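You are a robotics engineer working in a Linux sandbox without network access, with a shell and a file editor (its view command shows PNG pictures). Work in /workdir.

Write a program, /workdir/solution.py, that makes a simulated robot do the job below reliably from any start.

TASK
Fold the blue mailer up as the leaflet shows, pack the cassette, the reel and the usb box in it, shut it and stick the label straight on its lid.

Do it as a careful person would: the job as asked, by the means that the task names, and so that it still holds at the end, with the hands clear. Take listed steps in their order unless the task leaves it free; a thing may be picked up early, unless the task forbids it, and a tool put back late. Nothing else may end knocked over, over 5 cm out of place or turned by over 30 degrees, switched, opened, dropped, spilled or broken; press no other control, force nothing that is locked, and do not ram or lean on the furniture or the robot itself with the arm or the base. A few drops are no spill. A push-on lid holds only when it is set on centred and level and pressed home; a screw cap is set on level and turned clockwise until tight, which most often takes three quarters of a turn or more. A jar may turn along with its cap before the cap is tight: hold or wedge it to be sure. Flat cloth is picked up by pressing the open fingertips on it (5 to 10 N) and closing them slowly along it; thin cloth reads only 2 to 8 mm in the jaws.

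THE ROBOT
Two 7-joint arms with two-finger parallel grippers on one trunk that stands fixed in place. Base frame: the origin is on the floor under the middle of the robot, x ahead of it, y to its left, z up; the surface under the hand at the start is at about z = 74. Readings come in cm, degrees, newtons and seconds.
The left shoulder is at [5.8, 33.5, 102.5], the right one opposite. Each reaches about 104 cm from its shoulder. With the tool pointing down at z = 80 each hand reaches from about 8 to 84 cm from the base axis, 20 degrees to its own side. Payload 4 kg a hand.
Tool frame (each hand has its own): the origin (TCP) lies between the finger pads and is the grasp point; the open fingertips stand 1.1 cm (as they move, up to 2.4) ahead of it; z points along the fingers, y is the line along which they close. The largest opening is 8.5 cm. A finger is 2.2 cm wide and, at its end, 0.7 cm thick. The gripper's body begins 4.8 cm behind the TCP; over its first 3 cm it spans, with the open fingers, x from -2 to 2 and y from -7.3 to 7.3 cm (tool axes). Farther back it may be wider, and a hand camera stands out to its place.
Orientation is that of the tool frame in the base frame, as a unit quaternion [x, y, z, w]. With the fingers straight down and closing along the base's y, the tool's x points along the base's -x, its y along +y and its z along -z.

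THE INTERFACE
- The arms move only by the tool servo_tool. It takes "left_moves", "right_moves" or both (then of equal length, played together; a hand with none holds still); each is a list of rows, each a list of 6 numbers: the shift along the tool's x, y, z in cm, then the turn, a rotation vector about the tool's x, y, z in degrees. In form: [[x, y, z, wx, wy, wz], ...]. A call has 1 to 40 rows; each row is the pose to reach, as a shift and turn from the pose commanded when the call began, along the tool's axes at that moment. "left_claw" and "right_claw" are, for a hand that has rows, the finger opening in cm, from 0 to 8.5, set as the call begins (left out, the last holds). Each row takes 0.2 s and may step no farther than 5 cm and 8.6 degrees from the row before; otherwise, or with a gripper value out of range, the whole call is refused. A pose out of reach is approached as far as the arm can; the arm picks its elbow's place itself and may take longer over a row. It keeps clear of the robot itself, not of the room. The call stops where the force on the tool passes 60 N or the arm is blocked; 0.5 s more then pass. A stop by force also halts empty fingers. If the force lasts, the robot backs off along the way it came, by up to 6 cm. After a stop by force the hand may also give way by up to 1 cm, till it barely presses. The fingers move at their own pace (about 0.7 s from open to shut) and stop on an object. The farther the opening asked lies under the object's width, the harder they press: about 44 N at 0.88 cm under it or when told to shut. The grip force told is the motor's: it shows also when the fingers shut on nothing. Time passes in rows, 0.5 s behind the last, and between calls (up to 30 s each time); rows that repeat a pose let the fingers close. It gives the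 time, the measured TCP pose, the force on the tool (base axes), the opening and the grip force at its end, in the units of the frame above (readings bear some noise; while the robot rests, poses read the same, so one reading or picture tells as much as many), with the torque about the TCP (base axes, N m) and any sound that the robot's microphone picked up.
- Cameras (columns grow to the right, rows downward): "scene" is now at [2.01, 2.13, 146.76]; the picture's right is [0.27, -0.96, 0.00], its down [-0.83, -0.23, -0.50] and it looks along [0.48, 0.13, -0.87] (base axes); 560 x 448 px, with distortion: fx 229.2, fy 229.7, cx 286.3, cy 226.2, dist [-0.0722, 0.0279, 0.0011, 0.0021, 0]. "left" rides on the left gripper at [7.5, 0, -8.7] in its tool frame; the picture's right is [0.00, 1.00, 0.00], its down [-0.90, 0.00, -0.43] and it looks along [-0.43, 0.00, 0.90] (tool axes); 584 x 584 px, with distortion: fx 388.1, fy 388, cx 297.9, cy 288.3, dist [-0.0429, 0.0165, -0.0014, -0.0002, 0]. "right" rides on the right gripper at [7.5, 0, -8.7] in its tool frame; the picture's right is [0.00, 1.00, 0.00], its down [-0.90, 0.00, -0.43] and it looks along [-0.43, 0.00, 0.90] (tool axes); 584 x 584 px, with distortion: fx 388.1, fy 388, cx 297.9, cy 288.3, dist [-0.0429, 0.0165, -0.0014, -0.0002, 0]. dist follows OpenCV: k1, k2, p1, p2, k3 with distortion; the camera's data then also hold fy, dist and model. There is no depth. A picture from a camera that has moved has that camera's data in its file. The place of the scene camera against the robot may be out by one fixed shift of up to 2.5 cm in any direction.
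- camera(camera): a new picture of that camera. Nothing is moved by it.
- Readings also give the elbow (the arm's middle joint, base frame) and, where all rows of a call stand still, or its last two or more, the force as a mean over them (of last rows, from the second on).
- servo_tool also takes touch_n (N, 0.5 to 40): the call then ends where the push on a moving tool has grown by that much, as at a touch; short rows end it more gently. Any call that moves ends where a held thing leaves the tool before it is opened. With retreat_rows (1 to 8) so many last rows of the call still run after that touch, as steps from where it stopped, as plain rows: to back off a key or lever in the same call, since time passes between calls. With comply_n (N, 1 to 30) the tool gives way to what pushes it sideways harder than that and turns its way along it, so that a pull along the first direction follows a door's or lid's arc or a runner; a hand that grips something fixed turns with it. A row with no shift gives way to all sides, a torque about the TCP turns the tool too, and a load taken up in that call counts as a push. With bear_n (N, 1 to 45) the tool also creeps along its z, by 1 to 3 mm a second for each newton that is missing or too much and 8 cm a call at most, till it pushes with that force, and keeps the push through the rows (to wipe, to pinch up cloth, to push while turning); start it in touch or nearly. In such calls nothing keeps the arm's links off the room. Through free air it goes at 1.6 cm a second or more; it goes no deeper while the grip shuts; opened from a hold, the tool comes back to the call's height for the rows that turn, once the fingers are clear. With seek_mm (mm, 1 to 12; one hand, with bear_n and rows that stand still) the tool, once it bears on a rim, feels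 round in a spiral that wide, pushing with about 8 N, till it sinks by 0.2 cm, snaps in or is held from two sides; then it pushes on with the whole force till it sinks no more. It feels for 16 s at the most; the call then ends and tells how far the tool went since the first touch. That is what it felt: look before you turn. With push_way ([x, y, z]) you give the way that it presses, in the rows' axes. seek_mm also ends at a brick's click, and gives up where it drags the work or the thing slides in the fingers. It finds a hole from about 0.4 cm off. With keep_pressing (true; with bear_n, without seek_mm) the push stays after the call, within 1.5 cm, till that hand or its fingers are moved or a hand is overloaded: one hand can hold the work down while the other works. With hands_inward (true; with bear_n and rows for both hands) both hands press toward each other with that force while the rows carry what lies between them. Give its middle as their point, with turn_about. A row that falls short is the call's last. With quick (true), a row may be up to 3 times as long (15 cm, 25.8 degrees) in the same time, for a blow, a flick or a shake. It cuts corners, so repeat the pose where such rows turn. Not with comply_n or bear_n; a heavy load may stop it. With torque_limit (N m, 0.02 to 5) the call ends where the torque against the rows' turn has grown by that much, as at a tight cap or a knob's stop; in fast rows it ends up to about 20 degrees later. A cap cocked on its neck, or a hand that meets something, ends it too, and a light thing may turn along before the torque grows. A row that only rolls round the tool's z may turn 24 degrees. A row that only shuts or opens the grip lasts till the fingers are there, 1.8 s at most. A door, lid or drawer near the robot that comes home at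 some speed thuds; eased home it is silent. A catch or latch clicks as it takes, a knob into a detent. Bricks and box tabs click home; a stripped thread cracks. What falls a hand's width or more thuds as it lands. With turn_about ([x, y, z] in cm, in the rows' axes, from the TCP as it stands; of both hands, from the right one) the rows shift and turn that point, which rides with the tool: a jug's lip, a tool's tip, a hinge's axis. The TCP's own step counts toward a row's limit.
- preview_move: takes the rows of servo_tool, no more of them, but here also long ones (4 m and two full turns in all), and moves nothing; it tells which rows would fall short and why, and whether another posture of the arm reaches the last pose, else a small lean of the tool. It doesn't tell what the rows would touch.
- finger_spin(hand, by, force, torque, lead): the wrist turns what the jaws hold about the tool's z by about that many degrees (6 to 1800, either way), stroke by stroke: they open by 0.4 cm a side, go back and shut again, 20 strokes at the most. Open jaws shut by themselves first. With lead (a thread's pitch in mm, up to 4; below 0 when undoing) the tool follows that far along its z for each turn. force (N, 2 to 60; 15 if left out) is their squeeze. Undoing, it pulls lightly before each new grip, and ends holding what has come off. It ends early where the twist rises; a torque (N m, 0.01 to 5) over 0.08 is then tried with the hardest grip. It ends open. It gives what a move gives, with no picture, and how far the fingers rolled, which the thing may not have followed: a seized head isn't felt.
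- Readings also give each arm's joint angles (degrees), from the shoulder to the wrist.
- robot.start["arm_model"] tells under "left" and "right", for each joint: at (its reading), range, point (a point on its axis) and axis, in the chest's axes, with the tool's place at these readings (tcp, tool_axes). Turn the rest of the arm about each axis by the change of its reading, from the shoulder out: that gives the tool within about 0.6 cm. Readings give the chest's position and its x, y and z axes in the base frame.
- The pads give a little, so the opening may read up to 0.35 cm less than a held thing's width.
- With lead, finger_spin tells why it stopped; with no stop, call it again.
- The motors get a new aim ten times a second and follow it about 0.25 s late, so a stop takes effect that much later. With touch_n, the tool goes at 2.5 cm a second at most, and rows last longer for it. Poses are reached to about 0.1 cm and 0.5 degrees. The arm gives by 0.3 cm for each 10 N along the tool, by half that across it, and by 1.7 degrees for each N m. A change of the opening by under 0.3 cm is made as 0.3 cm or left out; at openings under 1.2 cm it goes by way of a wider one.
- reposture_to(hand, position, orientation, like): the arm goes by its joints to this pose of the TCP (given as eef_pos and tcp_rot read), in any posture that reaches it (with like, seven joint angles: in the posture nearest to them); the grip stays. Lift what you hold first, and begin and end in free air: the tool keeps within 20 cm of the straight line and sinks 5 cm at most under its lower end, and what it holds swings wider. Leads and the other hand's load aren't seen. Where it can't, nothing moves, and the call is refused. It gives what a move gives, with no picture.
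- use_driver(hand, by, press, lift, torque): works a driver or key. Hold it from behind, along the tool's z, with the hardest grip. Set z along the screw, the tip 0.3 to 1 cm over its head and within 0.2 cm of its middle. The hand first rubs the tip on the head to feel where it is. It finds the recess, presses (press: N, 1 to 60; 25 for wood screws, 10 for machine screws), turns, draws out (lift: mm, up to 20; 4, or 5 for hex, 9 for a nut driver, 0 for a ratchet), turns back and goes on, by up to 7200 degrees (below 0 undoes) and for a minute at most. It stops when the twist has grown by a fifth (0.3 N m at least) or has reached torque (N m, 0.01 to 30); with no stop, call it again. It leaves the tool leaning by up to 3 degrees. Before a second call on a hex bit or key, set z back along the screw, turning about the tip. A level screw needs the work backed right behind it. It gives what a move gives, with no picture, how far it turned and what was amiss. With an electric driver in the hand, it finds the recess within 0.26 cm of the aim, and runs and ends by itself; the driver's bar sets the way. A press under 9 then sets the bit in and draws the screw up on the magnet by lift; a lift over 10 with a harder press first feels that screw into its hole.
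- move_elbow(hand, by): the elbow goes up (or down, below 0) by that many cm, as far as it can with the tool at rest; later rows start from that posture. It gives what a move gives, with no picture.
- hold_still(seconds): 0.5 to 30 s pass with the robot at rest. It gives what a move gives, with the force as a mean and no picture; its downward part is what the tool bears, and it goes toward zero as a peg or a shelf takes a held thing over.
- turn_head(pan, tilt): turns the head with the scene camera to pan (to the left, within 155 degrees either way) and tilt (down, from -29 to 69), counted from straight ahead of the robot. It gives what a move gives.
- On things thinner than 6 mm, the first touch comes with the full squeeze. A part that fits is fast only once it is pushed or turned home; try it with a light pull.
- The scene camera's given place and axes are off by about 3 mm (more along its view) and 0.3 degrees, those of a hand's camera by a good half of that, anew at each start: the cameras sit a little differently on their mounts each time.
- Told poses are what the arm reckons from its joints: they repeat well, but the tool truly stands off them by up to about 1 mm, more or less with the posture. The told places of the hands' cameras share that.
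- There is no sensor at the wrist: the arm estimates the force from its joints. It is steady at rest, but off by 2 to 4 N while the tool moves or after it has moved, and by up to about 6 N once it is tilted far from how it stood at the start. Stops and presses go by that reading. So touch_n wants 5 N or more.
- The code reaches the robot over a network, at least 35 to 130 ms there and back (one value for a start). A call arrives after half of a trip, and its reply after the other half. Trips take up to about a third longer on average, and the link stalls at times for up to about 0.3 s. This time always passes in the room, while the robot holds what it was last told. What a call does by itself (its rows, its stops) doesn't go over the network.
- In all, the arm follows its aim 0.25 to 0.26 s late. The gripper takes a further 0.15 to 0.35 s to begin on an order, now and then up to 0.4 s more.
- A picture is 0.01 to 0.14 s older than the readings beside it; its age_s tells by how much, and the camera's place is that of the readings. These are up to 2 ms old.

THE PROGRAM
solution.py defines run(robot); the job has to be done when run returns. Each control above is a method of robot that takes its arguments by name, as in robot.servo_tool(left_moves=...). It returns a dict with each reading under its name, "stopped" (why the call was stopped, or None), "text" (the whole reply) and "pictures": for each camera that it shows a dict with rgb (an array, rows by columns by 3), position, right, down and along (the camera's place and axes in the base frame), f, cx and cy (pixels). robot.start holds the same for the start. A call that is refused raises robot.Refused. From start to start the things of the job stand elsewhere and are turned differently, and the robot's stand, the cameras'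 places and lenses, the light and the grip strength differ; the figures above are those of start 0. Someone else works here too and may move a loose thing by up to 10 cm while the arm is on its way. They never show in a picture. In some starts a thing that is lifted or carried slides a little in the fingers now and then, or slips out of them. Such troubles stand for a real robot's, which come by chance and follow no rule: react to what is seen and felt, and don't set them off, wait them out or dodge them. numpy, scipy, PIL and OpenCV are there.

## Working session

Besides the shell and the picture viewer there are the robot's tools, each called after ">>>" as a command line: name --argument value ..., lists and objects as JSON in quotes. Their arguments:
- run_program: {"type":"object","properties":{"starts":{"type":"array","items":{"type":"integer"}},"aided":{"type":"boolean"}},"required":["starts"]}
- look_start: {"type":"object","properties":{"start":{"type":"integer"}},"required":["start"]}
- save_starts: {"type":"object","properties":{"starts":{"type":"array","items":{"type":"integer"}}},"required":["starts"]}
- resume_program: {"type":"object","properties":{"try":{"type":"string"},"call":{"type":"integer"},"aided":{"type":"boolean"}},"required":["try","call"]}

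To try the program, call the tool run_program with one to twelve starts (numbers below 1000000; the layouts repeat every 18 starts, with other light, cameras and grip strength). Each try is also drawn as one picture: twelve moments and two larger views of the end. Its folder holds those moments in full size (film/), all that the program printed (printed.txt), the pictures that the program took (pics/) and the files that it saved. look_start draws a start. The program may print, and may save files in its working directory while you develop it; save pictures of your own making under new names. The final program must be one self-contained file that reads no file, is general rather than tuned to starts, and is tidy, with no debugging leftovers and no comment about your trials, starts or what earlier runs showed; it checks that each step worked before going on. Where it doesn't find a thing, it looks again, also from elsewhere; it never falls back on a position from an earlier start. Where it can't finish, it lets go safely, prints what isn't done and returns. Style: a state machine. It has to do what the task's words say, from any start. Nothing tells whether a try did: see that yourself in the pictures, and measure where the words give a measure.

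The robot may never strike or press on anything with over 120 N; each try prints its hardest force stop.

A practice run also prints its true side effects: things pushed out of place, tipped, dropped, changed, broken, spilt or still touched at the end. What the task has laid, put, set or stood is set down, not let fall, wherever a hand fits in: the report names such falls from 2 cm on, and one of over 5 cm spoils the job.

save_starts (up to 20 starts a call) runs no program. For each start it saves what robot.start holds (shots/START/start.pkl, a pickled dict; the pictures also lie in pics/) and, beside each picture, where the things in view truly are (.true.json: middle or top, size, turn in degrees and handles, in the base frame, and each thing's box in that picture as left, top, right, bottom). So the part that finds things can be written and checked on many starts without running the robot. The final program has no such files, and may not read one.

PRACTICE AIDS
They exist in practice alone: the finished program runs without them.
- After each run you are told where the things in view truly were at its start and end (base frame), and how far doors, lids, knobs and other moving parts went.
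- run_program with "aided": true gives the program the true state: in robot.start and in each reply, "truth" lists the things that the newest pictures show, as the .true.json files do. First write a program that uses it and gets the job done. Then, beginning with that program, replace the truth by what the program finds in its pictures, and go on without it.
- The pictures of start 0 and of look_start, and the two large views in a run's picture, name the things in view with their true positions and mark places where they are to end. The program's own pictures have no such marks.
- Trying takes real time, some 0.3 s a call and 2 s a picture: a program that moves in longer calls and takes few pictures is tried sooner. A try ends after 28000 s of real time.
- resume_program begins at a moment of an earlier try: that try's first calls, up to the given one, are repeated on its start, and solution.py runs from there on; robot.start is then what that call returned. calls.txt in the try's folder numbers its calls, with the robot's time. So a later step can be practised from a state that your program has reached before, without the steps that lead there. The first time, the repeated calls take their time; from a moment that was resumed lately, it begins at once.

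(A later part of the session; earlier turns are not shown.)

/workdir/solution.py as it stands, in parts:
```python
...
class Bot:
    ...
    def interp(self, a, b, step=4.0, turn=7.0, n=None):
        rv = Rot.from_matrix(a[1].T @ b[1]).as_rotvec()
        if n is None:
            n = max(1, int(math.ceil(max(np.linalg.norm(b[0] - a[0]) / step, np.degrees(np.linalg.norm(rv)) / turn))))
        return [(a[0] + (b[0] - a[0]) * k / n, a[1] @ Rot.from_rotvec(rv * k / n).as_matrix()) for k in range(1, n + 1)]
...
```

View /workdir/pics/ortho.png

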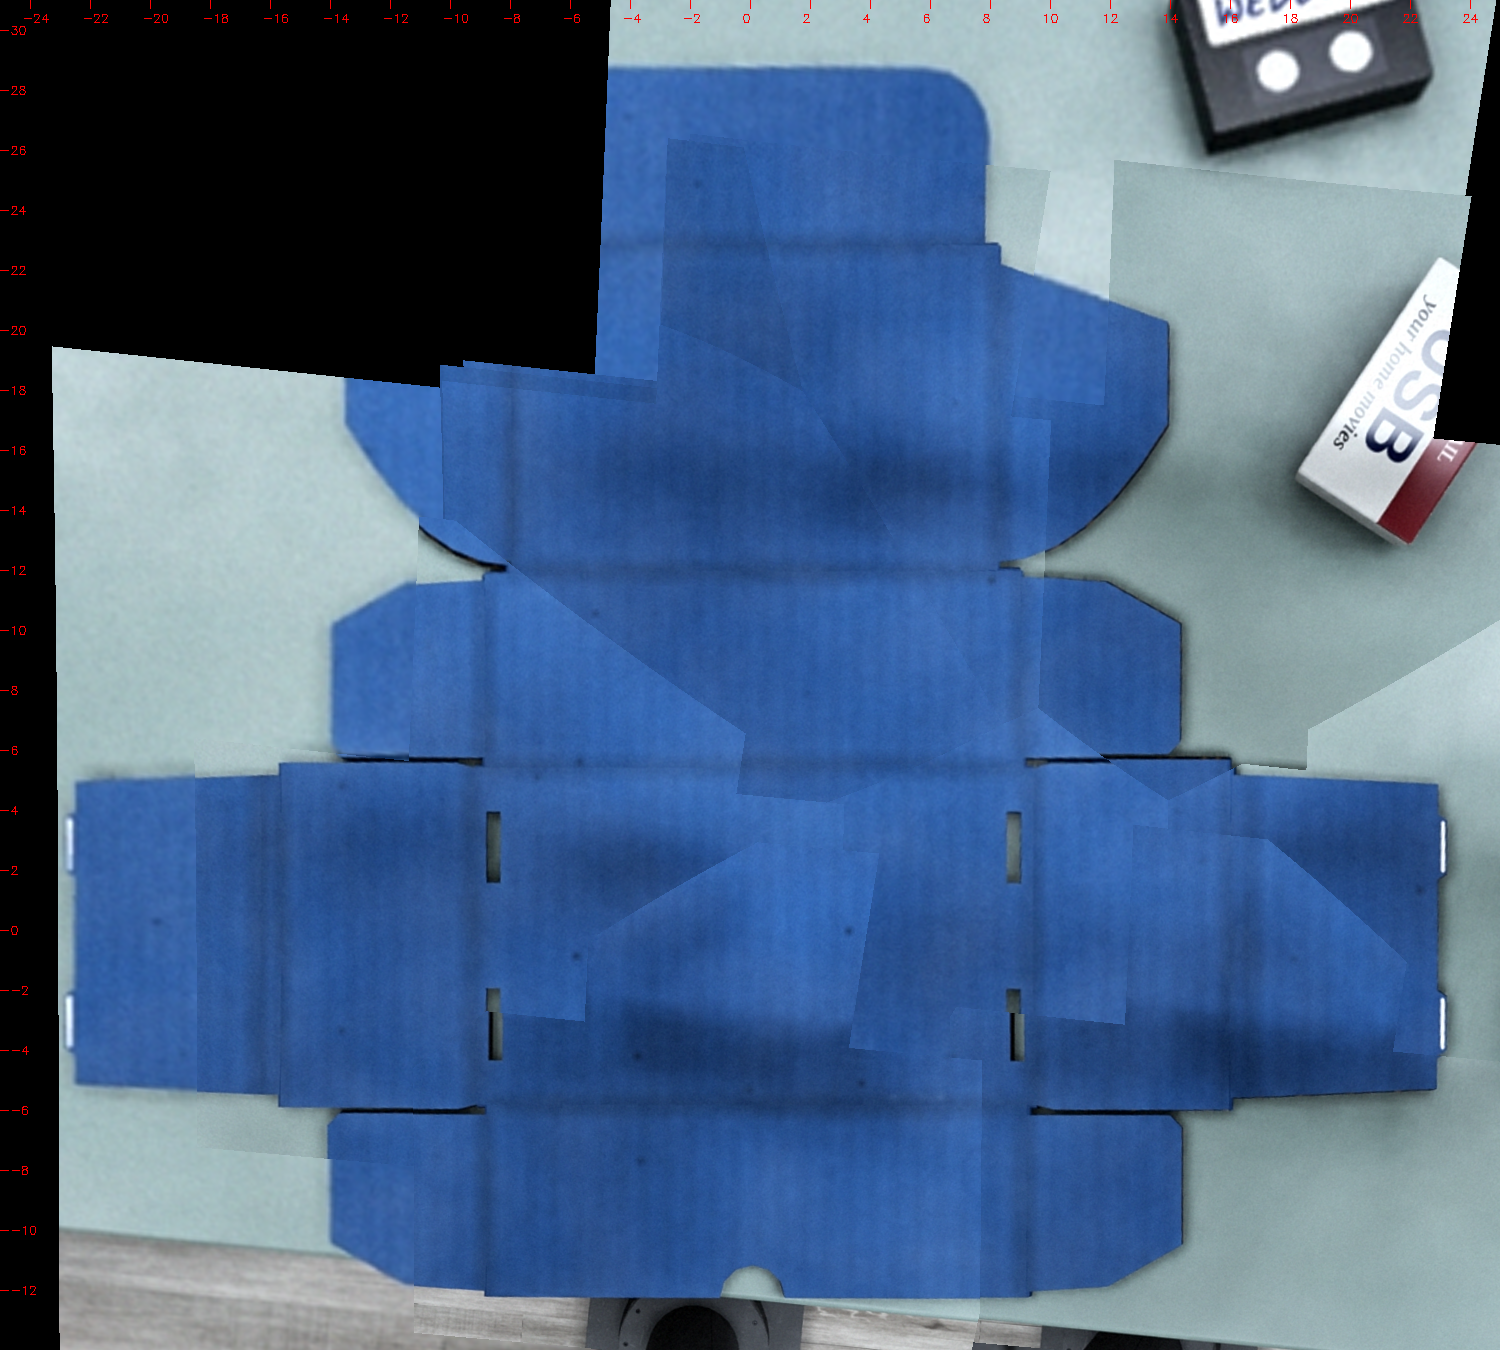

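View /workdir/pics/grip.png

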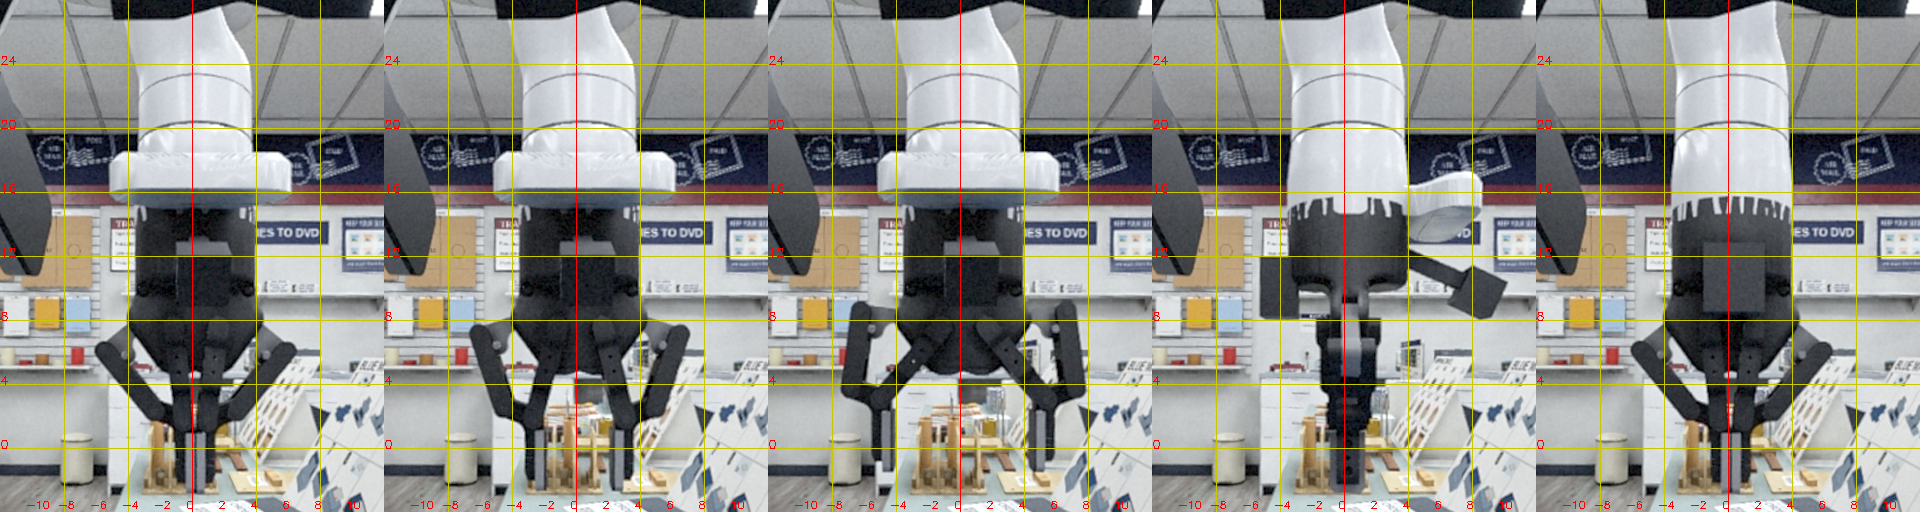

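View /workdir/pics/top.png

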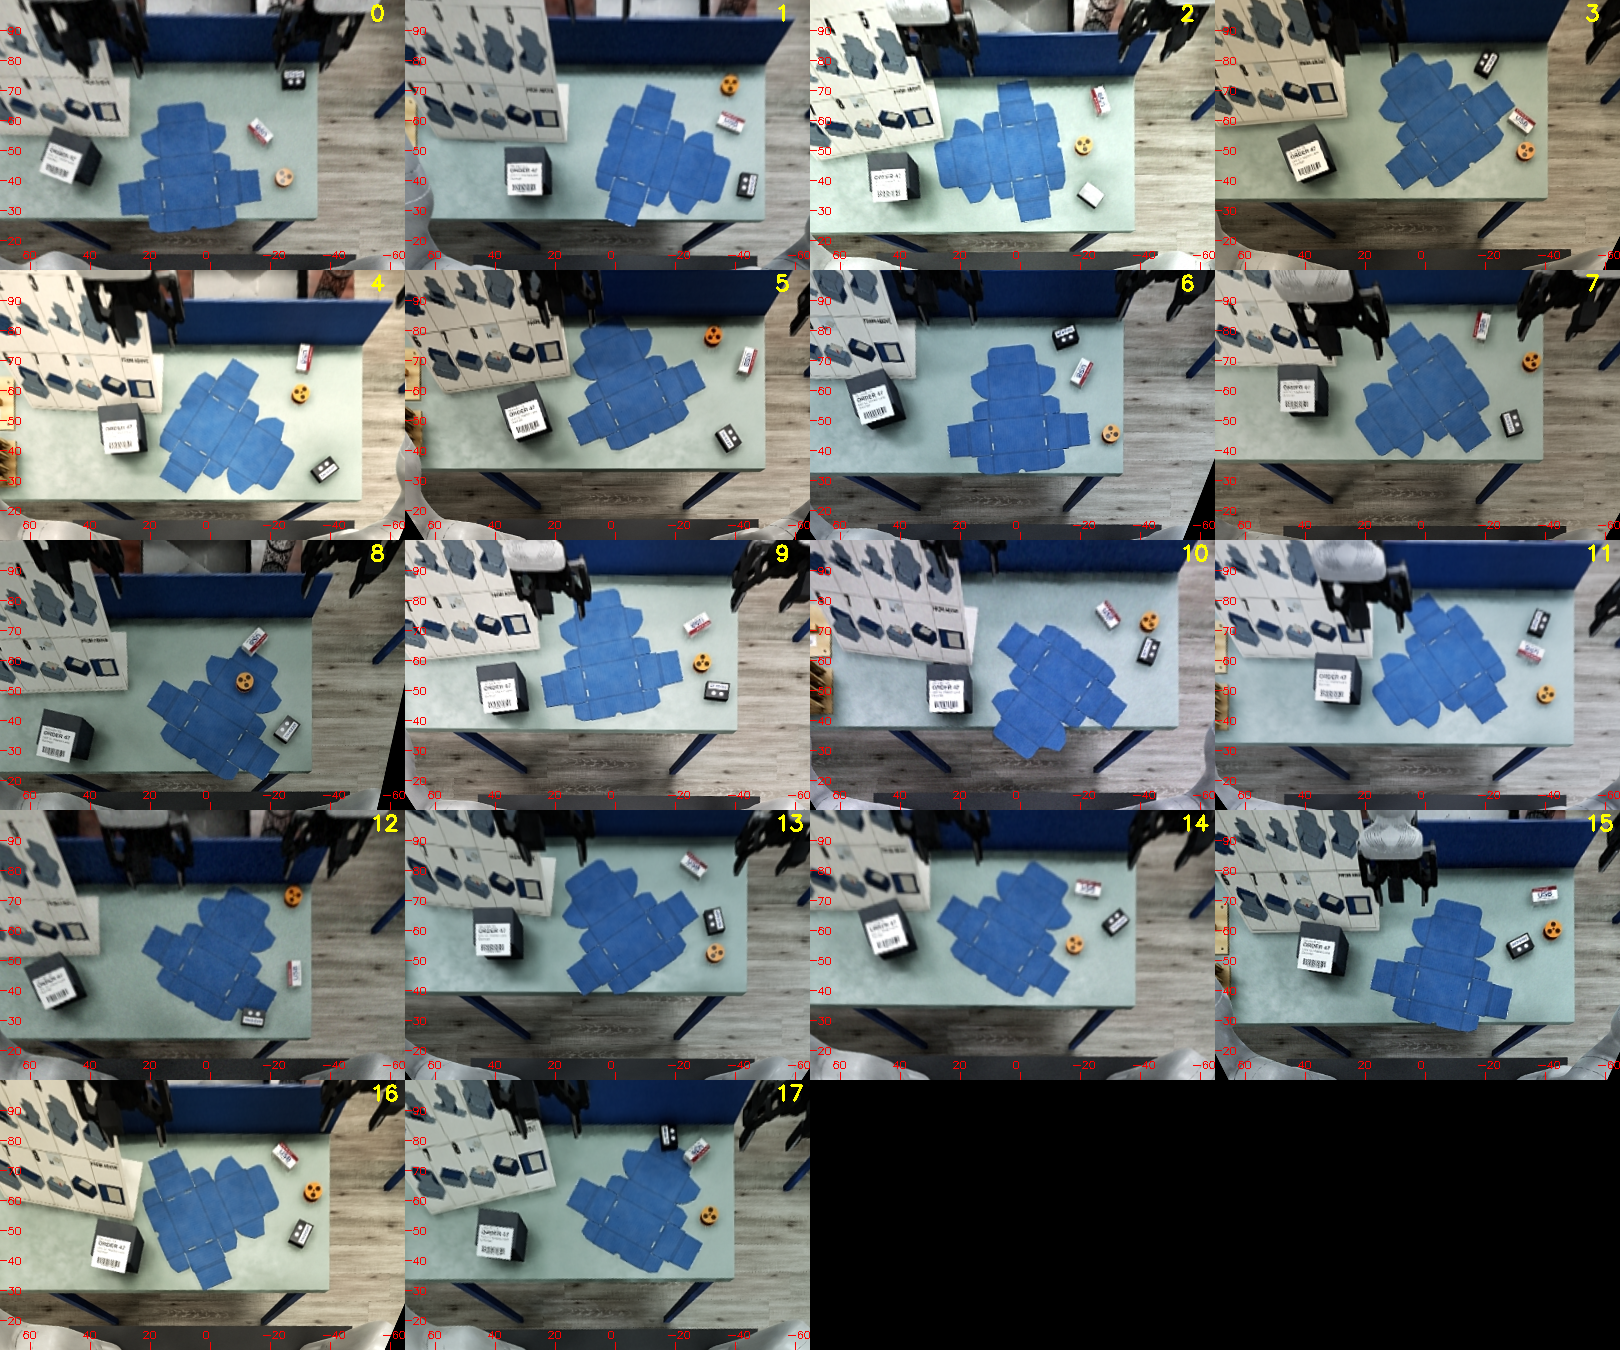

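View /workdir/pics/lab.png

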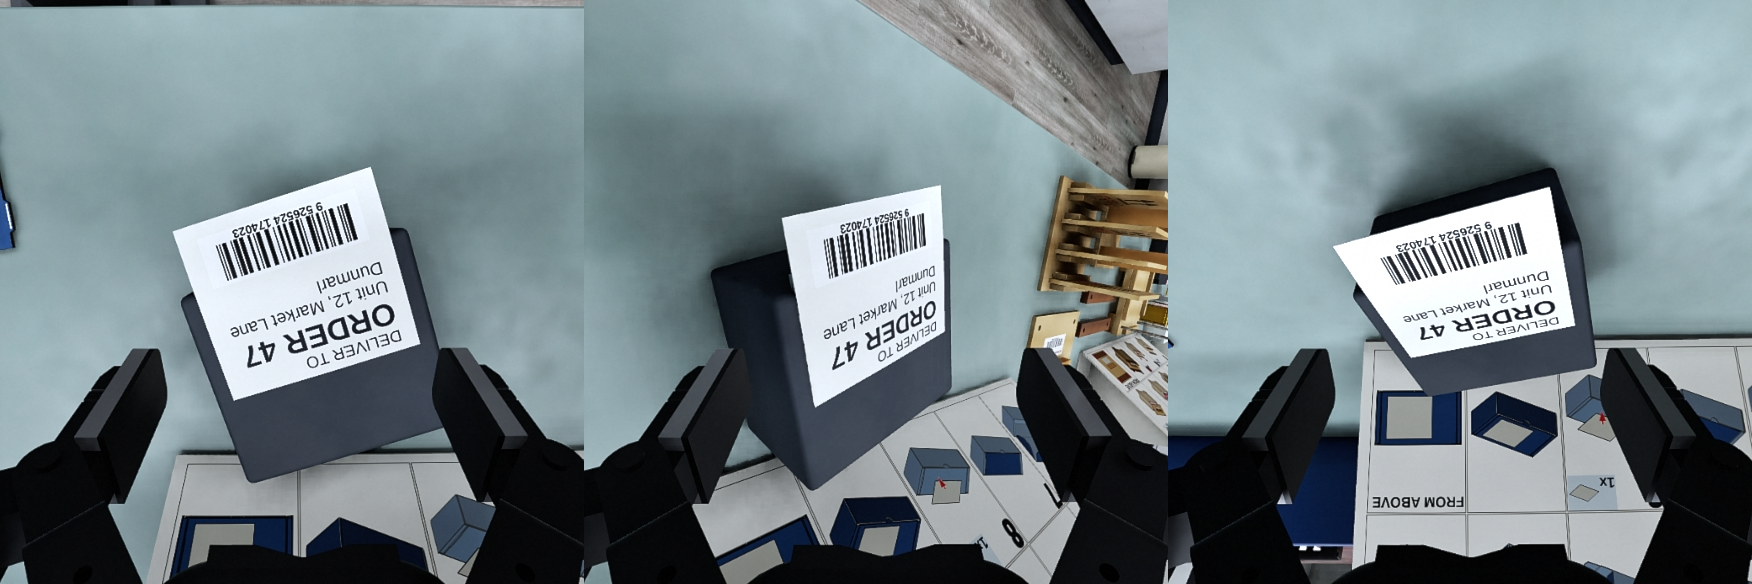

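```bash
mkdir -p /workdir/src && cd /workdir/src && cat > a_base.py <<'EOF'
import math
import numpy as np
import cv2
from scipy.spatial.transform import Rotation as Rot

TABLE = 74.0
SIDE = {'left': -1, 'right': 1}
CAM_AT = np.array([7.5, 0, -8.7])
CAM_AXES = np.array([[0, 1, 0], [-0.9023, 0, -0.4311], [-0.4311, 0, 0.9023]]).T
UP = np.array([0, 0, 1.0])


class Failed(Exception):
    """A step that did not work."""


def vec(*v):
    return np.array(v, float)


def unit(v):
    v = np.asarray(v, float)
    return v / np.linalg.norm(v)


def wrap(a, about=0.0, period=360.0):
    return (a - about + period / 2) % period - period / 2 + about


def turn(axis, deg):
    return cv2.Rodrigues(np.asarray(axis, float) * math.radians(deg))[0]


def heading(deg):
    return vec(math.cos(math.radians(deg)), math.sin(math.radians(deg)), 0)


def tool(lean_x, lean_y, camera):
    """Tool axes: the wrist leans toward +x and +y by these degrees, the camera stands at that heading."""
    return turn((-lean_y, lean_x, 0), 1) @ turn(UP, camera) @ np.diag([1.0, -1, -1])


def untool(R, hand):
    """The arguments of tool() for these axes, with the heading in the range that this wrist can turn through."""
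    up = -R[:, 2]
    size = math.hypot(up[0], up[1])
    lean = up[:2] / max(size, 1e-9) * math.degrees(math.atan2(size, up[2]))
    x = turn((-lean[1], lean[0], 0), -1) @ R[:, 0]
    return vec(*lean, wrap(math.degrees(math.atan2(x[1], x[0])), 60 * SIDE[hand]))


def tip_length(opening):
    """How far the fingertips stand ahead of the TCP."""
    return math.sqrt(5.715 ** 2 - (opening / 2 - 0.53) ** 2) - 3.3


def corner(R, way, opening=0.0):
    """The point of the fingertips, in tool axes, that lies farthest along a direction."""
    d = np.clip(8 * R.T @ way, -1, 1)
    return vec(1.1 * d[0], (opening / 2 + 0.7) * d[1], tip_length(opening))
EOF
cat > b_hands.py <<'EOF'


class Hands:
    """Moves the arms along poses (position, axes) given in the base frame."""

    def __init__(self, robot):
        self.robot = robot
        self.last = dict(robot.start)
        self.aim = {h: self.pose(h) for h in SIDE}

    def pose(self, hand):
        return vec(*self.last[hand + '_eef_pos']), Rot.from_quat(self.last[hand + '_tcp_rot']).as_matrix()

    def force(self, hand):
        return vec(*self.last[hand + '_wrist_force'])

    def opening(self, hand):
        return self.last[hand + '_gripper_width']

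    def lag(self, hand):
        """How far the tool stands off its aim; the arm gives under load, so this tells a push."""
        return self.pose(hand)[0] - self.aim[hand][0]

    def rows(self, hand, poses, step):
        out, (p0, R0) = [], self.aim[hand]
        for p1, R1 in poses:
            a0, a1 = untool(R0, hand), untool(R1, hand)
            angle = np.linalg.norm(a1 - a0) * (1 + 0.004 * np.hypot(*np.maximum(abs(a0[:2]), abs(a1[:2]))))
            n = max(1, math.ceil(np.linalg.norm(p1 - p0) / step), math.ceil(angle / 7.5))
            out += [(p0 + (p1 - p0) * k / n, tool(*(a0 + (a1 - a0) * k / n))) for k in range(1, n + 1)]
            p0, R0 = p1, R1
        return out

    def move(self, paths, claws=None, step=4.0, rest=0, **how):
        """Runs each hand through its poses; returns why it stopped early, or None."""
        rows = {h: self.rows(h, poses, step) for h, poses in paths.items()}
        n = max(map(len, rows.values())) + rest
        rows = {h: r + r[-1:] * (n - len(r)) for h, r in rows.items()}
        claws = {h + '_claw': float(w) for h, w in (claws or {}).items() if w is not None}
        while n:
            size = min(n, 40)
            for h, r in rows.items():
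                for k in range(1, size):
                    if np.trace(self.aim[h][1].T @ r[k][1]) < -0.8:
                        size = k
                        break
            args = {}
            for h, r in rows.items():
                p0, R0 = self.aim[h]
                args[h + '_moves'] = [[*map(float, R0.T @ (p - p0)), *map(float, Rot.from_matrix(R0.T @ R).as_rotvec(degrees=True))]
                                      for p, R in r[:size]]
            self.last.update(self.robot.servo_tool(**args, **claws, **how))
            why = self.last['stopped'] or ('out of reach' if 'out of reach' in self.last['text'] else None)
            for h in rows:
                self.aim[h] = self.pose(h) if why else rows[h][size - 1]
                rows[h] = rows[h][size:]
            if why:
                return why
            n, claws = n - size, {}
        return None

    def go(self, hand, *poses, claw=None, **how):
        why = self.move({hand: poses}, {hand: claw}, **how)
        if why:
            raise Failed(f'the {hand} hand was stopped: {why}')

    def both(self, left, right, claws=(None, None), **how):
        why = self.move({'left': left, 'right': right}, dict(zip(SIDE, claws)), **how)
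        if why:
            raise Failed(f'the hands were stopped: {why}')

    def raised(self, hand, height):
        """The present aim, moved straight up to at least this height over the table."""
        p, R = self.aim[hand]
        return vec(p[0], p[1], max(p[2], TABLE + height)), R

    def wait(self, seconds):
        self.last.update(self.robot.hold_still(seconds=seconds))

    def picture(self, camera):
        self.last.update(self.robot.camera(camera=camera))
        return self.last['pictures'][camera]
EOF
cat > c_mailer.py <<'EOF'


CARD = 0.3


def mailer_panels():
    """The blank as name: (parent, point on the crease, its axis, outline). X runs along the box, Y toward the lid."""
    def strip(x, y0, y1):
        return [(-x, y0), (x, y0), (x, y1), (-x, y1)]
    tuck = [(7.8, 23.06), (7.8, 26.6), (7.5, 27.75), (6.65, 28.6), (5.5, 28.9)]
    panels = {'base': (None, (0, 0), (1, 0), strip(9.32, -5.65, 5.65)),
              'front': ('base', (0, -5.65), (-1, 0), strip(9.1, -12.12, -5.65)),
              'back': ('base', (0, 5.65), (1, 0), strip(9.1, 5.65, 12.14)),
              'lid': ('back', (0, 12.14), (1, 0), strip(8.18, 12.14, 23.06)),
              'tuck': ('lid', (0, 23.06), (1, 0), tuck + [(-x, y) for x, y in tuck[::-1]])}
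    ear = [(9.0, 6.0), (14.2, 6.0), (14.2, 10.35), (11.7, 11.75), (9.0, 11.9)]
    sides = {'outer': ('base', [(9.32, -5.8), (15.83, -5.8), (15.83, 5.8), (9.32, 5.8)]),
             'top': ('outer', [(15.83, -5.35), (16.5, -5.35), (16.5, 5.35), (15.83, 5.35)]),
             'inner': ('top', [(16.5, -5.33), (22.7, -5.05), (22.7, 5.05), (16.5, 5.33)]),
             'back ear': ('back', ear),
             'front ear': ('front', [(x, -y) for x, y in ear]),
             'wing': ('lid', [(8.18, 12.3), (9.6, 12.7), (11.0, 13.65), (12.4, 15.1), (13.75, 17.05), (13.75, 20.4), (8.18, 22.35)])}
    for hand, s in SIDE.items():
        for name, (parent, outline) in sides.items():
            panels[f'{hand} {name}'] = (f'{hand} {parent}' if parent in sides else parent, (s * outline[0][0], 0), (0, -s),
                                        [(s * x, y) for x, y in outline])
    return {name: (parent, vec(*at, CARD / 2), vec(*axis, 0), np.array(outline, float))
            for name, (parent, at, axis, outline) in panels.items()}


PANELS = mailer_panels()


class Mailer:
    """Where the mailer lies and how far each crease is folded."""

    def __init__(self, x, y, yaw, folds=None):
        self.x, self.y, self.yaw = x, y, yaw
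        self.folds = {name: 0.0 for name in PANELS}
        self.folds.update(folds or {})

    def folded(self, folds):
        return Mailer(self.x, self.y, self.yaw, {**self.folds, **folds})

    def frame(self, panel='base'):
        """Axes and origin that take a point of the flat blank to where that panel now has it."""
        parent, at, axis, _ = PANELS[panel]
        if parent is None:
            R0, t0 = turn(UP, self.yaw), vec(self.x, self.y, TABLE)
            at = PANELS['back'][1]
            axis = -axis
        else:
            R0, t0 = self.frame(parent)
        R = turn(axis, self.folds[panel])
        return R0 @ R, t0 + R0 @ (at - R @ at)

    def point(self, x, y, z=0.0, panel='base'):
        R, t = self.frame(panel)
        return R @ vec(x, y, z) + t

    def tool(self, lean_x, lean_y, camera=-90):
        return turn(UP, self.yaw) @ tool(lean_x, lean_y, camera)

    def tip_at(self, x, y, z, R, opening=0.0):
        """The pose with the lowest point of the fingertips at this place of the mailer's frame."""
        return self.point(x, y, z) - R @ corner(R, -UP, opening), R

    def face_push(self, panel, x, y, R, gap=0.0):
        """The pose in which the shut fingertips touch the panel's outer face at this point of the blank."""
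        inward = self.frame(panel)[0][:, 2]
        return self.point(x, y, -gap, panel) - R @ corner(R, inward), R

    def edge_push(self, panel, x, y, along, R, overlap, gap=0.0):
        """The pose in which the panel's edge lies on the side of the shut fingers, this far up from their tips.

        Where the tips would then pass through the panel, they touch its face instead."""
        P = self.frame(panel)[0]
        edge, inward, z = self.point(x, y, 0, panel), P[:, 2], R[:, 2]
        outward = P @ vec(along[1], -along[0], 0)
        toward = unit(np.cross(P @ vec(*along, 0), z))
        toward *= np.sign(toward @ (inward - outward))
        depth = z @ inward
        if depth > 0:
            z, toward = unit(z - depth * inward), inward
        return edge + overlap * z - gap * toward - R @ corner(R, toward), R
EOF
cat > x_dev.py <<'EOF'


# ---- experiment helpers (truth based)
import time
NAMES = {'back wall': 'back', 'front wall': 'front', 'lid': 'lid', 'tuck flap': 'tuck'}
for _h in SIDE:
    NAMES.update({f'{_h} outer wall': f'{_h} outer', f'{_h} wall top': f'{_h} top', f'{_h} inner wall': f'{_h} inner',
                  f'{_h} back ear': f'{_h} back ear', f'{_h} front ear': f'{_h} front ear', f'{_h} lid wing': f'{_h} wing'})
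PIV = {'back': (0, 5.65), 'front': (0, -5.65), 'left outer': (-9.32, 0), 'right outer': (9.32, 0)}
def tr(b):
    return {NAMES.get(t['name'].replace('blue mailer ', ''), t['name']): t for t in b.last['truth']}
def true_box(b, old=None):
    T = tr(b); m = T['blue mailer']
    src = []; dst = []
    for n, q in PIV.items():
        if n in T: src.append(q); dst.append(T[n]['pivot'][:2])
    folds = dict(old.folds) if old else {}
    folds.update({n: t['now'] for n, t in T.items() if n in PANELS and 'now' in t})
    M0 = Mailer(0, 0, 0, folds)
    for n in ('lid', 'tuck', 'left top', 'right top', 'left inner', 'right inner'):
        if n in T:
            ch = n; ok = True
            while PANELS[ch][0] != 'base':
                ch = PANELS[ch][0]; ok &= ch in T or abs(folds.get(ch, 0)) < 1
            if ok: src.append(M0.point(*PANELS[n][1], n)[:2]); dst.append(T[n]['pivot'][:2])
    if len(src) < 2: src.append((0, 0)); dst.append(m['centre'][:2])
    src = np.array(src, float); dst = np.array(dst, float)
    s = src - src.mean(0); d = dst - dst.mean(0); a0 = math.radians(m['yaw'])
    a = math.atan2((s[:, 0] * d[:, 1] - s[:, 1] * d[:, 0]).sum() + 40 * math.sin(a0), (s * d).sum() + 40 * math.cos(a0))
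    c = dst.mean(0) - turn(UP, math.degrees(a))[:2, :2] @ src.mean(0)
    return Mailer(c[0], c[1], math.degrees(a), folds)
def short(n): return ''.join(w[0] for w in n.split()).upper() if ' ' in n else n
def show(b, tag):
    if 'truth' not in b.last: print(tag); return
    T = tr(b); m = T.get('blue mailer', {})
    s = ' '.join(f"{short(n)}={t['now']:.0f}" for n, t in sorted(T.items()) if 'now' in t and abs(t['now']) > 0.6)
    f = ' '.join(f"{h[0]}F{np.round(b.force(h)).astype(int).tolist()}e{np.round(b.lag(h) * 10).astype(int).tolist()}".replace(' ', '') for h in SIDE)
    snd = [l for l in b.last['text'].split('\n') if 'sound' in l or 'heard' in l or 'short' in l]
    M = true_box(b) if m else Mailer(0, 0, 0)
    print(f"{b.last.get('time_s', 0):.0f} {tag}: {s} | {M.x:.1f},{M.y:.1f},{M.yaw:.1f} t{m.get('tilt')} | {f} {snd or ''}")
EOF
cat > e8.py <<'EOF'


def ramp(x, xs, ys):
    return float(np.interp(x, xs, ys))


def hold(b, h, M, x, y, R, depth=1.3):
    b.go(h, M.tip_at(x, y, 1.0, R), M.tip_at(x, y, 0.3, R), M.tip_at(x, y, 0.3 - depth / 2, R), M.tip_at(x, y, 0.3 - depth, R), rest=1)


def run(robot):
    t0 = time.time()
    b = Hands(robot)
    M = true_box(b)
    print(sorted(tr(b)))
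    far, near = M.tool(8, 0, 90), M.tool(0, 0, -90)
    b.both([M.tip_at(-3.5, -14.2, 15, near), M.tip_at(-3.5, -14.2, 2, near)], [M.tip_at(16, 9, 24, far), M.tip_at(3, 9, 8, far)], (0, 0))
    b.picture('scene'); print(sorted(tr(b)))
    hold(b, 'right', M, 3, 9, far); show(b, 'hold back')

    def lift(a):
        m = M.folded({'base': a})
        R = M.tool(0, -ramp(a, (3, 20), (0, 25)))
        return m.edge_push('front', -3.5, -12.12, (1, 0), R, ramp(a, (0, 2, 12, 25), (0.1, 0, 0, 1.0)), -ramp(a, (15, 30), (0.45, 0)))
    b.go('left', M.tip_at(-3.5, -14.2, -0.1, near), lift(0), step=0.6, rest=1); show(b, 'push')
    for a in ((1, 2.5, 4.5, 7), (10, 13, 16, 20), (24, 28, 32, 36)):
        b.go('left', *map(lift, a)); show(b, f'lift {a[-1]}')
    R = M.tool(0, -30)
    arc = lambda a, R=R, d=2.0: M.folded({'front': a}).edge_push('front', -3.5, -12.12, (1, 0), R, d)
    b.go('left', *map(lift, (30, 24)), M.tip_at(-3.5, -15, 3, R), M.tip_at(-3.5, -14, 0.2, R), arc(27), step=2); show(b, 'under')
    if tr(b)['back']['now'] < 8: return
    b.go('right', M.tip_at(3, 9, 4, far), M.tip_at(4, 0, 4, far)); show(b, 'free')
    hold(b, 'right', M, 4, 0, far); show(b, 'hold base')
    b.go('left', *map(arc, (35, 42, 50)), rest=2); show(b, 'front 50')
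    Rh = M.tool(-10, -41)
    b.go('left', arc(38), M.tip_at(-3.5, -16, 3, R), M.tip_at(-3.5, -14, 8, R), M.tip_at(-4, -3.3, 7, Rh)); show(b, 'front free')
    M = true_box(b, M)
    Rs = M.tool(40, 0, 90)
    b.go('right', M.tip_at(4, 0, 4, far), M.tip_at(10, 10, 12, far), M.tip_at(12, 25.5, 12, Rs))
    hold(b, 'left', M, -4, -3.3, Rh); show(b, 'hold front')
    M = true_box(b, M)

    def raise_lid(a):
        return M.folded({'back': a, 'lid': 0, 'tuck': 0}).edge_push('tuck', 7.8, 25, (0, 1), Rs, 2.0)

    def push_lid(a, s):
        R = M.tool(15, ramp(a, (80, 128), (36, 0)), 90)
        return M.folded({'back': a, 'lid': 0}).face_push('lid', 3, 5.65 + s, R)
    b.go('right', M.tip_at(12, 25.5, 0.4, Rs), raise_lid(8)); show(b, 'under lid')
    for a in ((13, 19, 25, 31, 38, 45), (52, 59, 66, 73, 80)):
        b.go('right', *map(raise_lid, a)); show(b, f'lid {a[-1]}')
    b.go('right', push_lid(78, 17), push_lid(82, 13), push_lid(88, 9)); show(b, 'low')
    b.go('right', *[push_lid(a, 9) for a in (96, 104, 112, 120, 126, 130)]); show(b, 'over')
    b.wait(8); show(b, 'dwelt')
    b.go('right', *[push_lid(a, 9) for a in (120, 105, 90, 75, 65)]); show(b, 'released')
    print(b.last['left_joint angles'], b.last['right_joint angles'], 'real', time.time() - t0)
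EOF
cat > mk.sh <<'EOF'
#!/bin/sh
# usage: mk.sh file...  (joined after the common parts)
cd /workdir/src && cat a_base.py b_hands.py c_mailer.py "$@" > ../solution.py && python3 -m py_compile ../solution.py
EOF
chmod +x mk.sh; ./mk.sh x_dev.py e8.py; python3 - <<'EOF'
import pickle
s=pickle.load(open('/workdir/shots/9/start.pkl','rb'))
print(s.keys()); print(s['arm_model']['left']); print(s['arm_model']['right'])
EOF
```

```text
dict_keys(['stopped', 'text', 'time_s', 'left_eef_pos', 'left_tcp_rot', 'left_wrist_force', 'left_torque', 'left_gripper_width', 'left_grip_force', 'left_joint angles', 'left_elbow', 'right_eef_pos', 'right_tcp_rot', 'right_wrist_force', 'right_torque', 'right_gripper_width', 'right_grip_force', 'right_joint angles', 'right_elbow', 'chest position', 'chest axes', 'head pan, tilt', 'pictures', 'arm_model'])
{'at': [2.5, 33.84, -34.71, 77.95, 19.29, 74.1, 142.05], 'range': [[-175.0, 175.0], [-126.0, 126.0], [-175.0, 175.0], [2.0, 145.0], [-175.0, 175.0], [-117.0, 117.0], [-175.0, 175.0]], 'point': [[6.0, 33.0, -12.84], [6.02, 33.54, 0.0], [17.75, 33.66, 17.47], [29.13, 32.64, 35.15], [44.63, 19.82, 29.64], [52.66, 13.55, 26.74], [52.65, 13.55, 9.99]], 'axis': [[0.0, 0.0, -1.0], [0.0437, 0.999, 0.0], [0.5563, -0.0243, 0.8306], [0.5084, 0.8006, -0.3171], [0.759, -0.5906, -0.2742], [0.6143, 0.7891, 0.0006], [0.0002, 0.0007, -1.0]], 'slides': [False, False, False, False, False, False, False], 'tcp': [52.65, 13.56, -4.21], 'tool_axes': [[-1.0, -0.0009, -0.0002], [-0.0009, 1.0, 0.0007], [0.0002, 0.0007, -1.0]]}
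{'at': [-35.17, 34.42, -77.16, 84.83, 33.46, 87.0, 138.8], 'range': [[-175.0, 175.0], [-126.0, 126.0], [-175.0, 175.0], [2.0, 145.0], [-175.0, 175.0], [-117.0, 117.0], [-175.0, 175.0]], 'point': [[6.0, -33.0, -12.84], [5.69, -33.44, 0.0], [15.04, -40.81, 17.35], [24.43, -47.25, 35.06], [39.73, -33.1, 34.35], [47.66, -26.1, 33.82], [47.66, -26.07, 17.07]], 'axis': [[0.0, 0.0, 1.0], [0.5761, 0.8174, 0.0], [-0.462, 0.3256, -0.8249], [-0.5294, 0.645, 0.5511], [-0.7502, -0.6592, 0.0508], [-0.66, 0.7512, 0.0005], [-0.0008, -0.0014, 1.0]], 'slides': [False, False, False, False, False, False, False], 'tcp': [47.68, -26.05, 2.87], 'tool_axes': [[-1.0, -0.0017, -0.0008], [-0.0017, 1.0, 0.0014], [0.0008, 0.0014, -1.0]]}
```

>>> run_program --starts '[9]' --aided true

```text
start 9: the program ran to its end; ended at 18 s after 9 calls; force stops 0; side effects: tm mailer back is still touched; picture: runs/014_start9/film.png
truly, at the start (base frame, cm): blue mailer middle [54.5, 2.5, 74.1], turned -79.0 degrees; cassette middle [50.2, -31.6, 74.8], turned -97.0 degrees; blue mailer inside top [54.9, 2.6, 74.3], turned -79.0 degrees; reel middle [59.3, -26.7, 74.8], turned -89.0 degrees; usb box middle [71.5, -25.0, 74.8], turned 121.0 degrees; label middle [44.3, 35.6, 81.5], turned -83.0 degrees; blue mailer left outer wall middle [52.1, 14.9, 74.1], turned to -0.0 degrees (shut 90.0, open 0.0); blue mailer left wall top middle [51.3, 18.4, 74.1], turned to 0.0 degrees (shut 90.0, open 0.0); blue mailer left back ear middle [60.9, 15.5, 74.1], turned to 0.0 degrees (shut 90.0, open 0.0); blue mailer left inner wall middle [50.7, 21.8, 74.1], turned to 0.0 degrees (shut 90.0, open 0.0); blue mailer left front ear middle [43.7, 12.1, 74.1], turned to -0.0 degrees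 (shut 90.0, open 0.0); blue mailer back wall middle [63.3, 4.3, 74.1], turned to -0.0 degrees (shut 90.0, open 0.0); blue mailer front wall middle [45.8, 0.8, 74.1], turned to 0.0 degrees (shut 90.0, open 0.0); blue mailer left lid wing middle [69.8, 16.4, 74.1], turned to 0.0 degrees (shut 90.0, open 0.0); label feeder middle [48.0, 36.1, 77.7], turned -83.0 degrees; blue mailer lid middle [71.8, 6.0, 74.1], turned to -0.0 degrees (shut 90.0, open 0.0)
truly, at the end (base frame, cm): blue mailer middle [54.8, 2.7, 74.2], turned -79.0 degrees; cassette middle [50.2, -31.6, 74.8], turned -97.0 degrees; blue mailer inside top [55.2, 2.8, 74.3], turned -79.0 degrees; reel middle [59.3, -26.7, 74.8], turned -89.0 degrees; usb box middle [71.5, -25.0, 74.8], turned 121.0 degrees; label middle [44.3, 35.6, 81.5], turned -83.0 degrees; blue mailer back wall middle [63.6, 4.4, 74.1], turned to 0.0 degrees (shut 90.0, open 0.0); blue mailer front wall middle [46.1, 1.0, 74.2], turned to 1.0 degrees (shut 90.0, open 0.0); blue mailer right back ear middle [65.6, -6.9, 74.2], turned to 0.0 degrees (shut 90.0, open 0.0); blue mailer lid middle [72.1, 6.1, 74.2], turned to 0.0 degrees (shut 90.0, open 0.0); blue mailer left front ear middle [44.0, 12.3, 74.2], turned to -0.0 degrees (shut 90.0, open 0.0); blue mailer right lid wing middle [74.2, -4.4, 74.2], turned to 0.0 degrees (shut 90.0, open 0.0); blue mailer right outer wall middle [57.2, -9.7, 74.2], turned to 0.5 degrees (shut 90.0, open 0.0); blue mailer left back ear middle [61.2, 15.7, 74.2], turned to 0.0 degrees (shut 90.0, open 0.0); blue mailer right front ear middle [48.4, -10.2, 74.2], turned to -0.0 degrees (shut 90.0, open 0.0); blue mailer left lid wing middle [70.1, 16.5, 74.2], turned to 0.0 degrees (shut 90.0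, open 0.0)
truly, parts that move: blue mailer left outer wall turns from 90 (shut) to 0 (open) degrees: -0 at the start, -0 to -0 on the way, -0 at the end; blue mailer left wall top turns from 90 (shut) to 0 (open) degrees: 0 at the start, 0 to 0 on the way, 0 at the end; blue mailer left back ear turns from 90 (shut) to 0 (open) degrees: 0 at the start, 0 to 0 on the way, 0 at the end; blue mailer left inner wall turns from 90 (shut) to 0 (open) degrees: 0 at the start, 0 to 0 on the way, 0 at the end; blue mailer left front ear turns from 90 (shut) to 0 (open) degrees: -0 at the start, -0 to -0 on the way, -0 at the end; blue mailer back wall turns from 90 (shut) to 0 (open) degrees: -0 at the start, -0 to -0 on the way, 0 at the end; blue mailer front wall turns from 90 (shut) to 0 (open) degrees: 0 at the start, 0 to 1 on the way, 1 at the end; blue mailer left lid wing turns from 90 (shut) to 0 (open) degrees: 0 at the start, 0 to 0 on the way, 0 at the end
['back', 'blue mailer', 'blue mailer inside', 'cassette', 'front', 'label', 'label feeder', 'left back ear', 'left front ear', 'left inner', 'left outer', 'left top', 'left wing', 'lid', 'reel', 'usb box']
['back', 'blue mailer', 'blue mailer inside', 'cassette', 'front', 'label', 'left back ear', 'left front ear', 'left outer', 'lid', 'reel', 'right back ear', 'right front ear', 'right outer', 'right wing', 'usb box']
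9 hold back:  | 54.7,2.6,-78.7 t0 | lF[0,0,-2]e[-1,0,1] rF[-4,-4,17]e[1,0,12] 
11 push:  | 54.7,2.6,-78.8 t0 | lF[-3,0,1]e[-2,-1,1] rF[-3,-3,16]e[2,1,11] 
13 lift 7: front=1 | 54.8,2.7,-79.0 t0 | lF[0,-1,-1]e[0,0,0] rF[-2,-2,16]e[3,1,11] 
14 lift 20: front=1 | 54.8,2.7,-79.1 t0 | lF[1,3,-2]e[0,1,1] rF[-2,-2,15]e[3,1,11] 
16 lift 36: front=1 | 54.8,2.7,-79.1 t0 | lF[-1,2,-2]e[0,0,0] rF[-2,-2,16]e[3,1,11] 
18 under: front=1 | 54.8,2.7,-79.0 t0 | lF[0,2,-2]e[0,0,0] rF[-2,-2,16]e[3,1,11]
```

```bash
cd /workdir/src && python3 - <<'EOF'
s=open('e8.py').read()
s=s.replace("hold(b, 'right', M, 3, 9, far); show(b, 'hold back')","hold(b, 'right', M, 3, 9, far, 1.8); show(b, 'hold back')")
s=s.replace("-ramp(a, (15, 30), (0.45, 0)))","-ramp(a, (10, 28), (pen, 0.3)))")
s=s.replace("""    b.go('left', M.tip_at(-3.5, -14.2, -0.1, near), lift(0), step=0.6, rest=1); show(b, 'push')
""","""    pen = 0.9
    b.go('left', M.tip_at(-3.5, -14.2, -0.1, near), lift(0), step=0.6, rest=1); show(b, 'push')
    for _ in range(3):
        give = -b.lag('left') @ M.frame()[0][:, 1]
        if give > 0.5: break
        pen += 0.7 - give
        b.go('left', lift(0), rest=1); show(b, f'push {pen:.2f}')
""")
s=s.replace("((1, 2.5, 4.5, 7), (10, 13, 16, 20)","((0.7, 1.5, 2.5), (4.5, 7), (10, 13, 16, 20)")
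s=s.replace("(0.1, 0, 0, 1.0)","(0.15, 0.05, 0.05, 1.0)")
open('e8.py','w').write(s)
EOF
./mk.sh x_dev.py e8.py
```

```text
(no output)
```

>>> run_program --starts '[9]' --aided true

```text
start 9: the program ran to its end; ended at 19 s after 11 calls; force stops 0; side effects: tm mailer back is still touched; picture: runs/015_start9/film.png
truly, at the start (base frame, cm): blue mailer middle [54.5, 2.5, 74.1], turned -79.0 degrees; cassette middle [50.2, -31.6, 74.8], turned -97.0 degrees; blue mailer inside top [54.9, 2.6, 74.3], turned -79.0 degrees; reel middle [59.3, -26.7, 74.8], turned -89.0 degrees; usb box middle [71.5, -25.0, 74.8], turned 121.0 degrees; label middle [44.3, 35.6, 81.5], turned -83.0 degrees; blue mailer left outer wall middle [52.1, 14.9, 74.1], turned to -0.0 degrees (shut 90.0, open 0.0); blue mailer left wall top middle [51.3, 18.4, 74.1], turned to 0.0 degrees (shut 90.0, open 0.0); blue mailer left back ear middle [60.9, 15.5, 74.1], turned to 0.0 degrees (shut 90.0, open 0.0); blue mailer left inner wall middle [50.7, 21.8, 74.1], turned to 0.0 degrees (shut 90.0, open 0.0); blue mailer left front ear middle [43.7, 12.1, 74.1], turned to -0.0 degrees (shut 90.0, open 0.0); blue mailer back wall middle [63.3, 4.3, 74.1], turned to -0.0 degrees (shut 90.0, open 0.0); blue mailer front wall middle [45.8, 0.8, 74.1], turned to 0.0 degrees (shut 90.0, open 0.0); blue mailer left lid wing middle [69.8, 16.4, 74.1], turned to 0.0 degrees (shut 90.0, open 0.0); label feeder middle [48.0, 36.1, 77.7], turned -83.0 degrees; blue mailer lid middle [71.8, 6.0, 74.1], turned to -0.0 degrees (shut 90.0, open 0.0)
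truly, at the end (base frame, cm): blue mailer middle [55.1, 2.8, 74.2], turned -79.0 degrees; cassette middle [50.2, -31.6, 74.8], turned -97.0 degrees; blue mailer inside top [55.5, 2.9, 74.3], turned -79.0 degrees; reel middle [59.3, -26.7, 74.8], turned -89.0 degrees; usb box middle [71.5, -25.0, 74.8], turned 121.0 degrees; label middle [44.3, 35.6, 81.5], turned -83.0 degrees; blue mailer back wall middle [63.9, 4.5, 74.1], turned to 0.1 degrees (shut 90.0, open 0.0); blue mailer front wall middle [46.4, 1.2, 74.2], turned to -0.2 degrees (shut 90.0, open 0.0); blue mailer right back ear middle [65.8, -6.9, 74.2], turned to 0.1 degrees (shut 90.0, open 0.0); blue mailer lid middle [72.5, 6.1, 74.2], turned to 0.1 degrees (shut 90.0, open 0.0); blue mailer left front ear middle [44.4, 12.5, 74.2], turned to -0.0 degrees (shut 90.0, open 0.0); blue mailer right lid wing middle [74.4, -4.4, 74.2], turned to 0.1 degrees (shut 90.0, open 0.0); blue mailer right outer wall middle [57.4, -9.6, 74.2], turned to 0.0 degrees (shut 90.0, open 0.0); blue mailer left back ear middle [61.6, 15.7, 74.2], turned to 0.0 degrees (shut 90.0, open 0.0); blue mailer right front ear middle [48.6, -10.1, 74.2], turned to -0.0 degrees (shut 90.0, open 0.0); blue mailer left lid wing middle [70.5, 16.5, 74.2], turned to 0.0 degrees (shut 90.0, open 0.0)
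truly, parts that move: blue mailer left outer wall turns from 90 (shut) to 0 (open) degrees: -0 at the start, -0 to -0 on the way, -0 at the end; blue mailer left wall top turns from 90 (shut) to 0 (open) degrees: 0 at the start, 0 to 0 on the way, 0 at the end; blue mailer left back ear turns from 90 (shut) to 0 (open) degrees: 0 at the start, 0 to 0 on the way, 0 at the end; blue mailer left inner wall turns from 90 (shut) to 0 (open) degrees: 0 at the start, 0 to 0 on the way, 0 at the end; blue mailer left front ear turns from 90 (shut) to 0 (open) degrees: -0 at the start, -0 to -0 on the way, -0 at the end; blue mailer back wall turns from 90 (shut) to 0 (open) degrees: -0 at the start, -0 to 5.7 on the way, 0.1 at the end; blue mailer front wall turns from 90 (shut) to 0 (open) degrees: 0 at the start, -0.2 to 2.1 on the way, -0.2 at the end; blue mailer left lid wing turns from 90 (shut) to 0 (open) degrees: 0 at the start, 0 to 0 on the way, 0 at the end
['back', 'blue mailer', 'blue mailer inside', 'cassette', 'front', 'label', 'label feeder', 'left back ear', 'left front ear', 'left inner', 'left outer', 'left top', 'left wing', 'lid', 'reel', 'usb box']
['back', 'blue mailer', 'blue mailer inside', 'cassette', 'front', 'label', 'left back ear', 'left front ear', 'left outer', 'lid', 'reel', 'right back ear', 'right front ear', 'right outer', 'right wing', 'usb box']
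9 hold back:  | 54.7,2.6,-78.8 t0 | lF[0,0,-2]e[-1,0,1] rF[-7,-5,24]e[2,1,16] 
11 push:  | 54.9,2.7,-78.9 t0 | lF[-7,0,3]e[-4,-1,1] rF[-3,-3,20]e[4,1,16] 
12 push 1.15:  | 55.0,2.8,-78.9 t0 | lF[-10,0,6]e[-6,-1,1] rF[-2,-2,20]e[5,1,16] 
14 lift 2.5: back=2 | 55.1,2.8,-79.3 t2 | lF[-7,0,-1]e[-5,0,-2] rF[-1,-2,19]e[5,1,16] 
14 lift 7: back=6 front=2 RO=1 | 55.2,2.9,-79.3 t6 | lF[-7,2,-2]e[-5,1,-2] rF[0,-2,19]e[6,1,16] 
16 lift 20:  | 55.1,2.9,-79.5 t0 | lF[1,2,-2]e[0,1,0] rF[0,-1,19]e[6,1,16] 
17 lift 36:  | 55.1,2.9,-79.5 t0 | lF[-1,2,-2]e[-1,0,1] rF[0,-1,19]e[6,1,16] 
19 under:  | 55.1,2.9,-79.4 t0 | lF[-1,2,-1]e[-1,0,-1] rF[0,-2,19]e[6,1,16]
```

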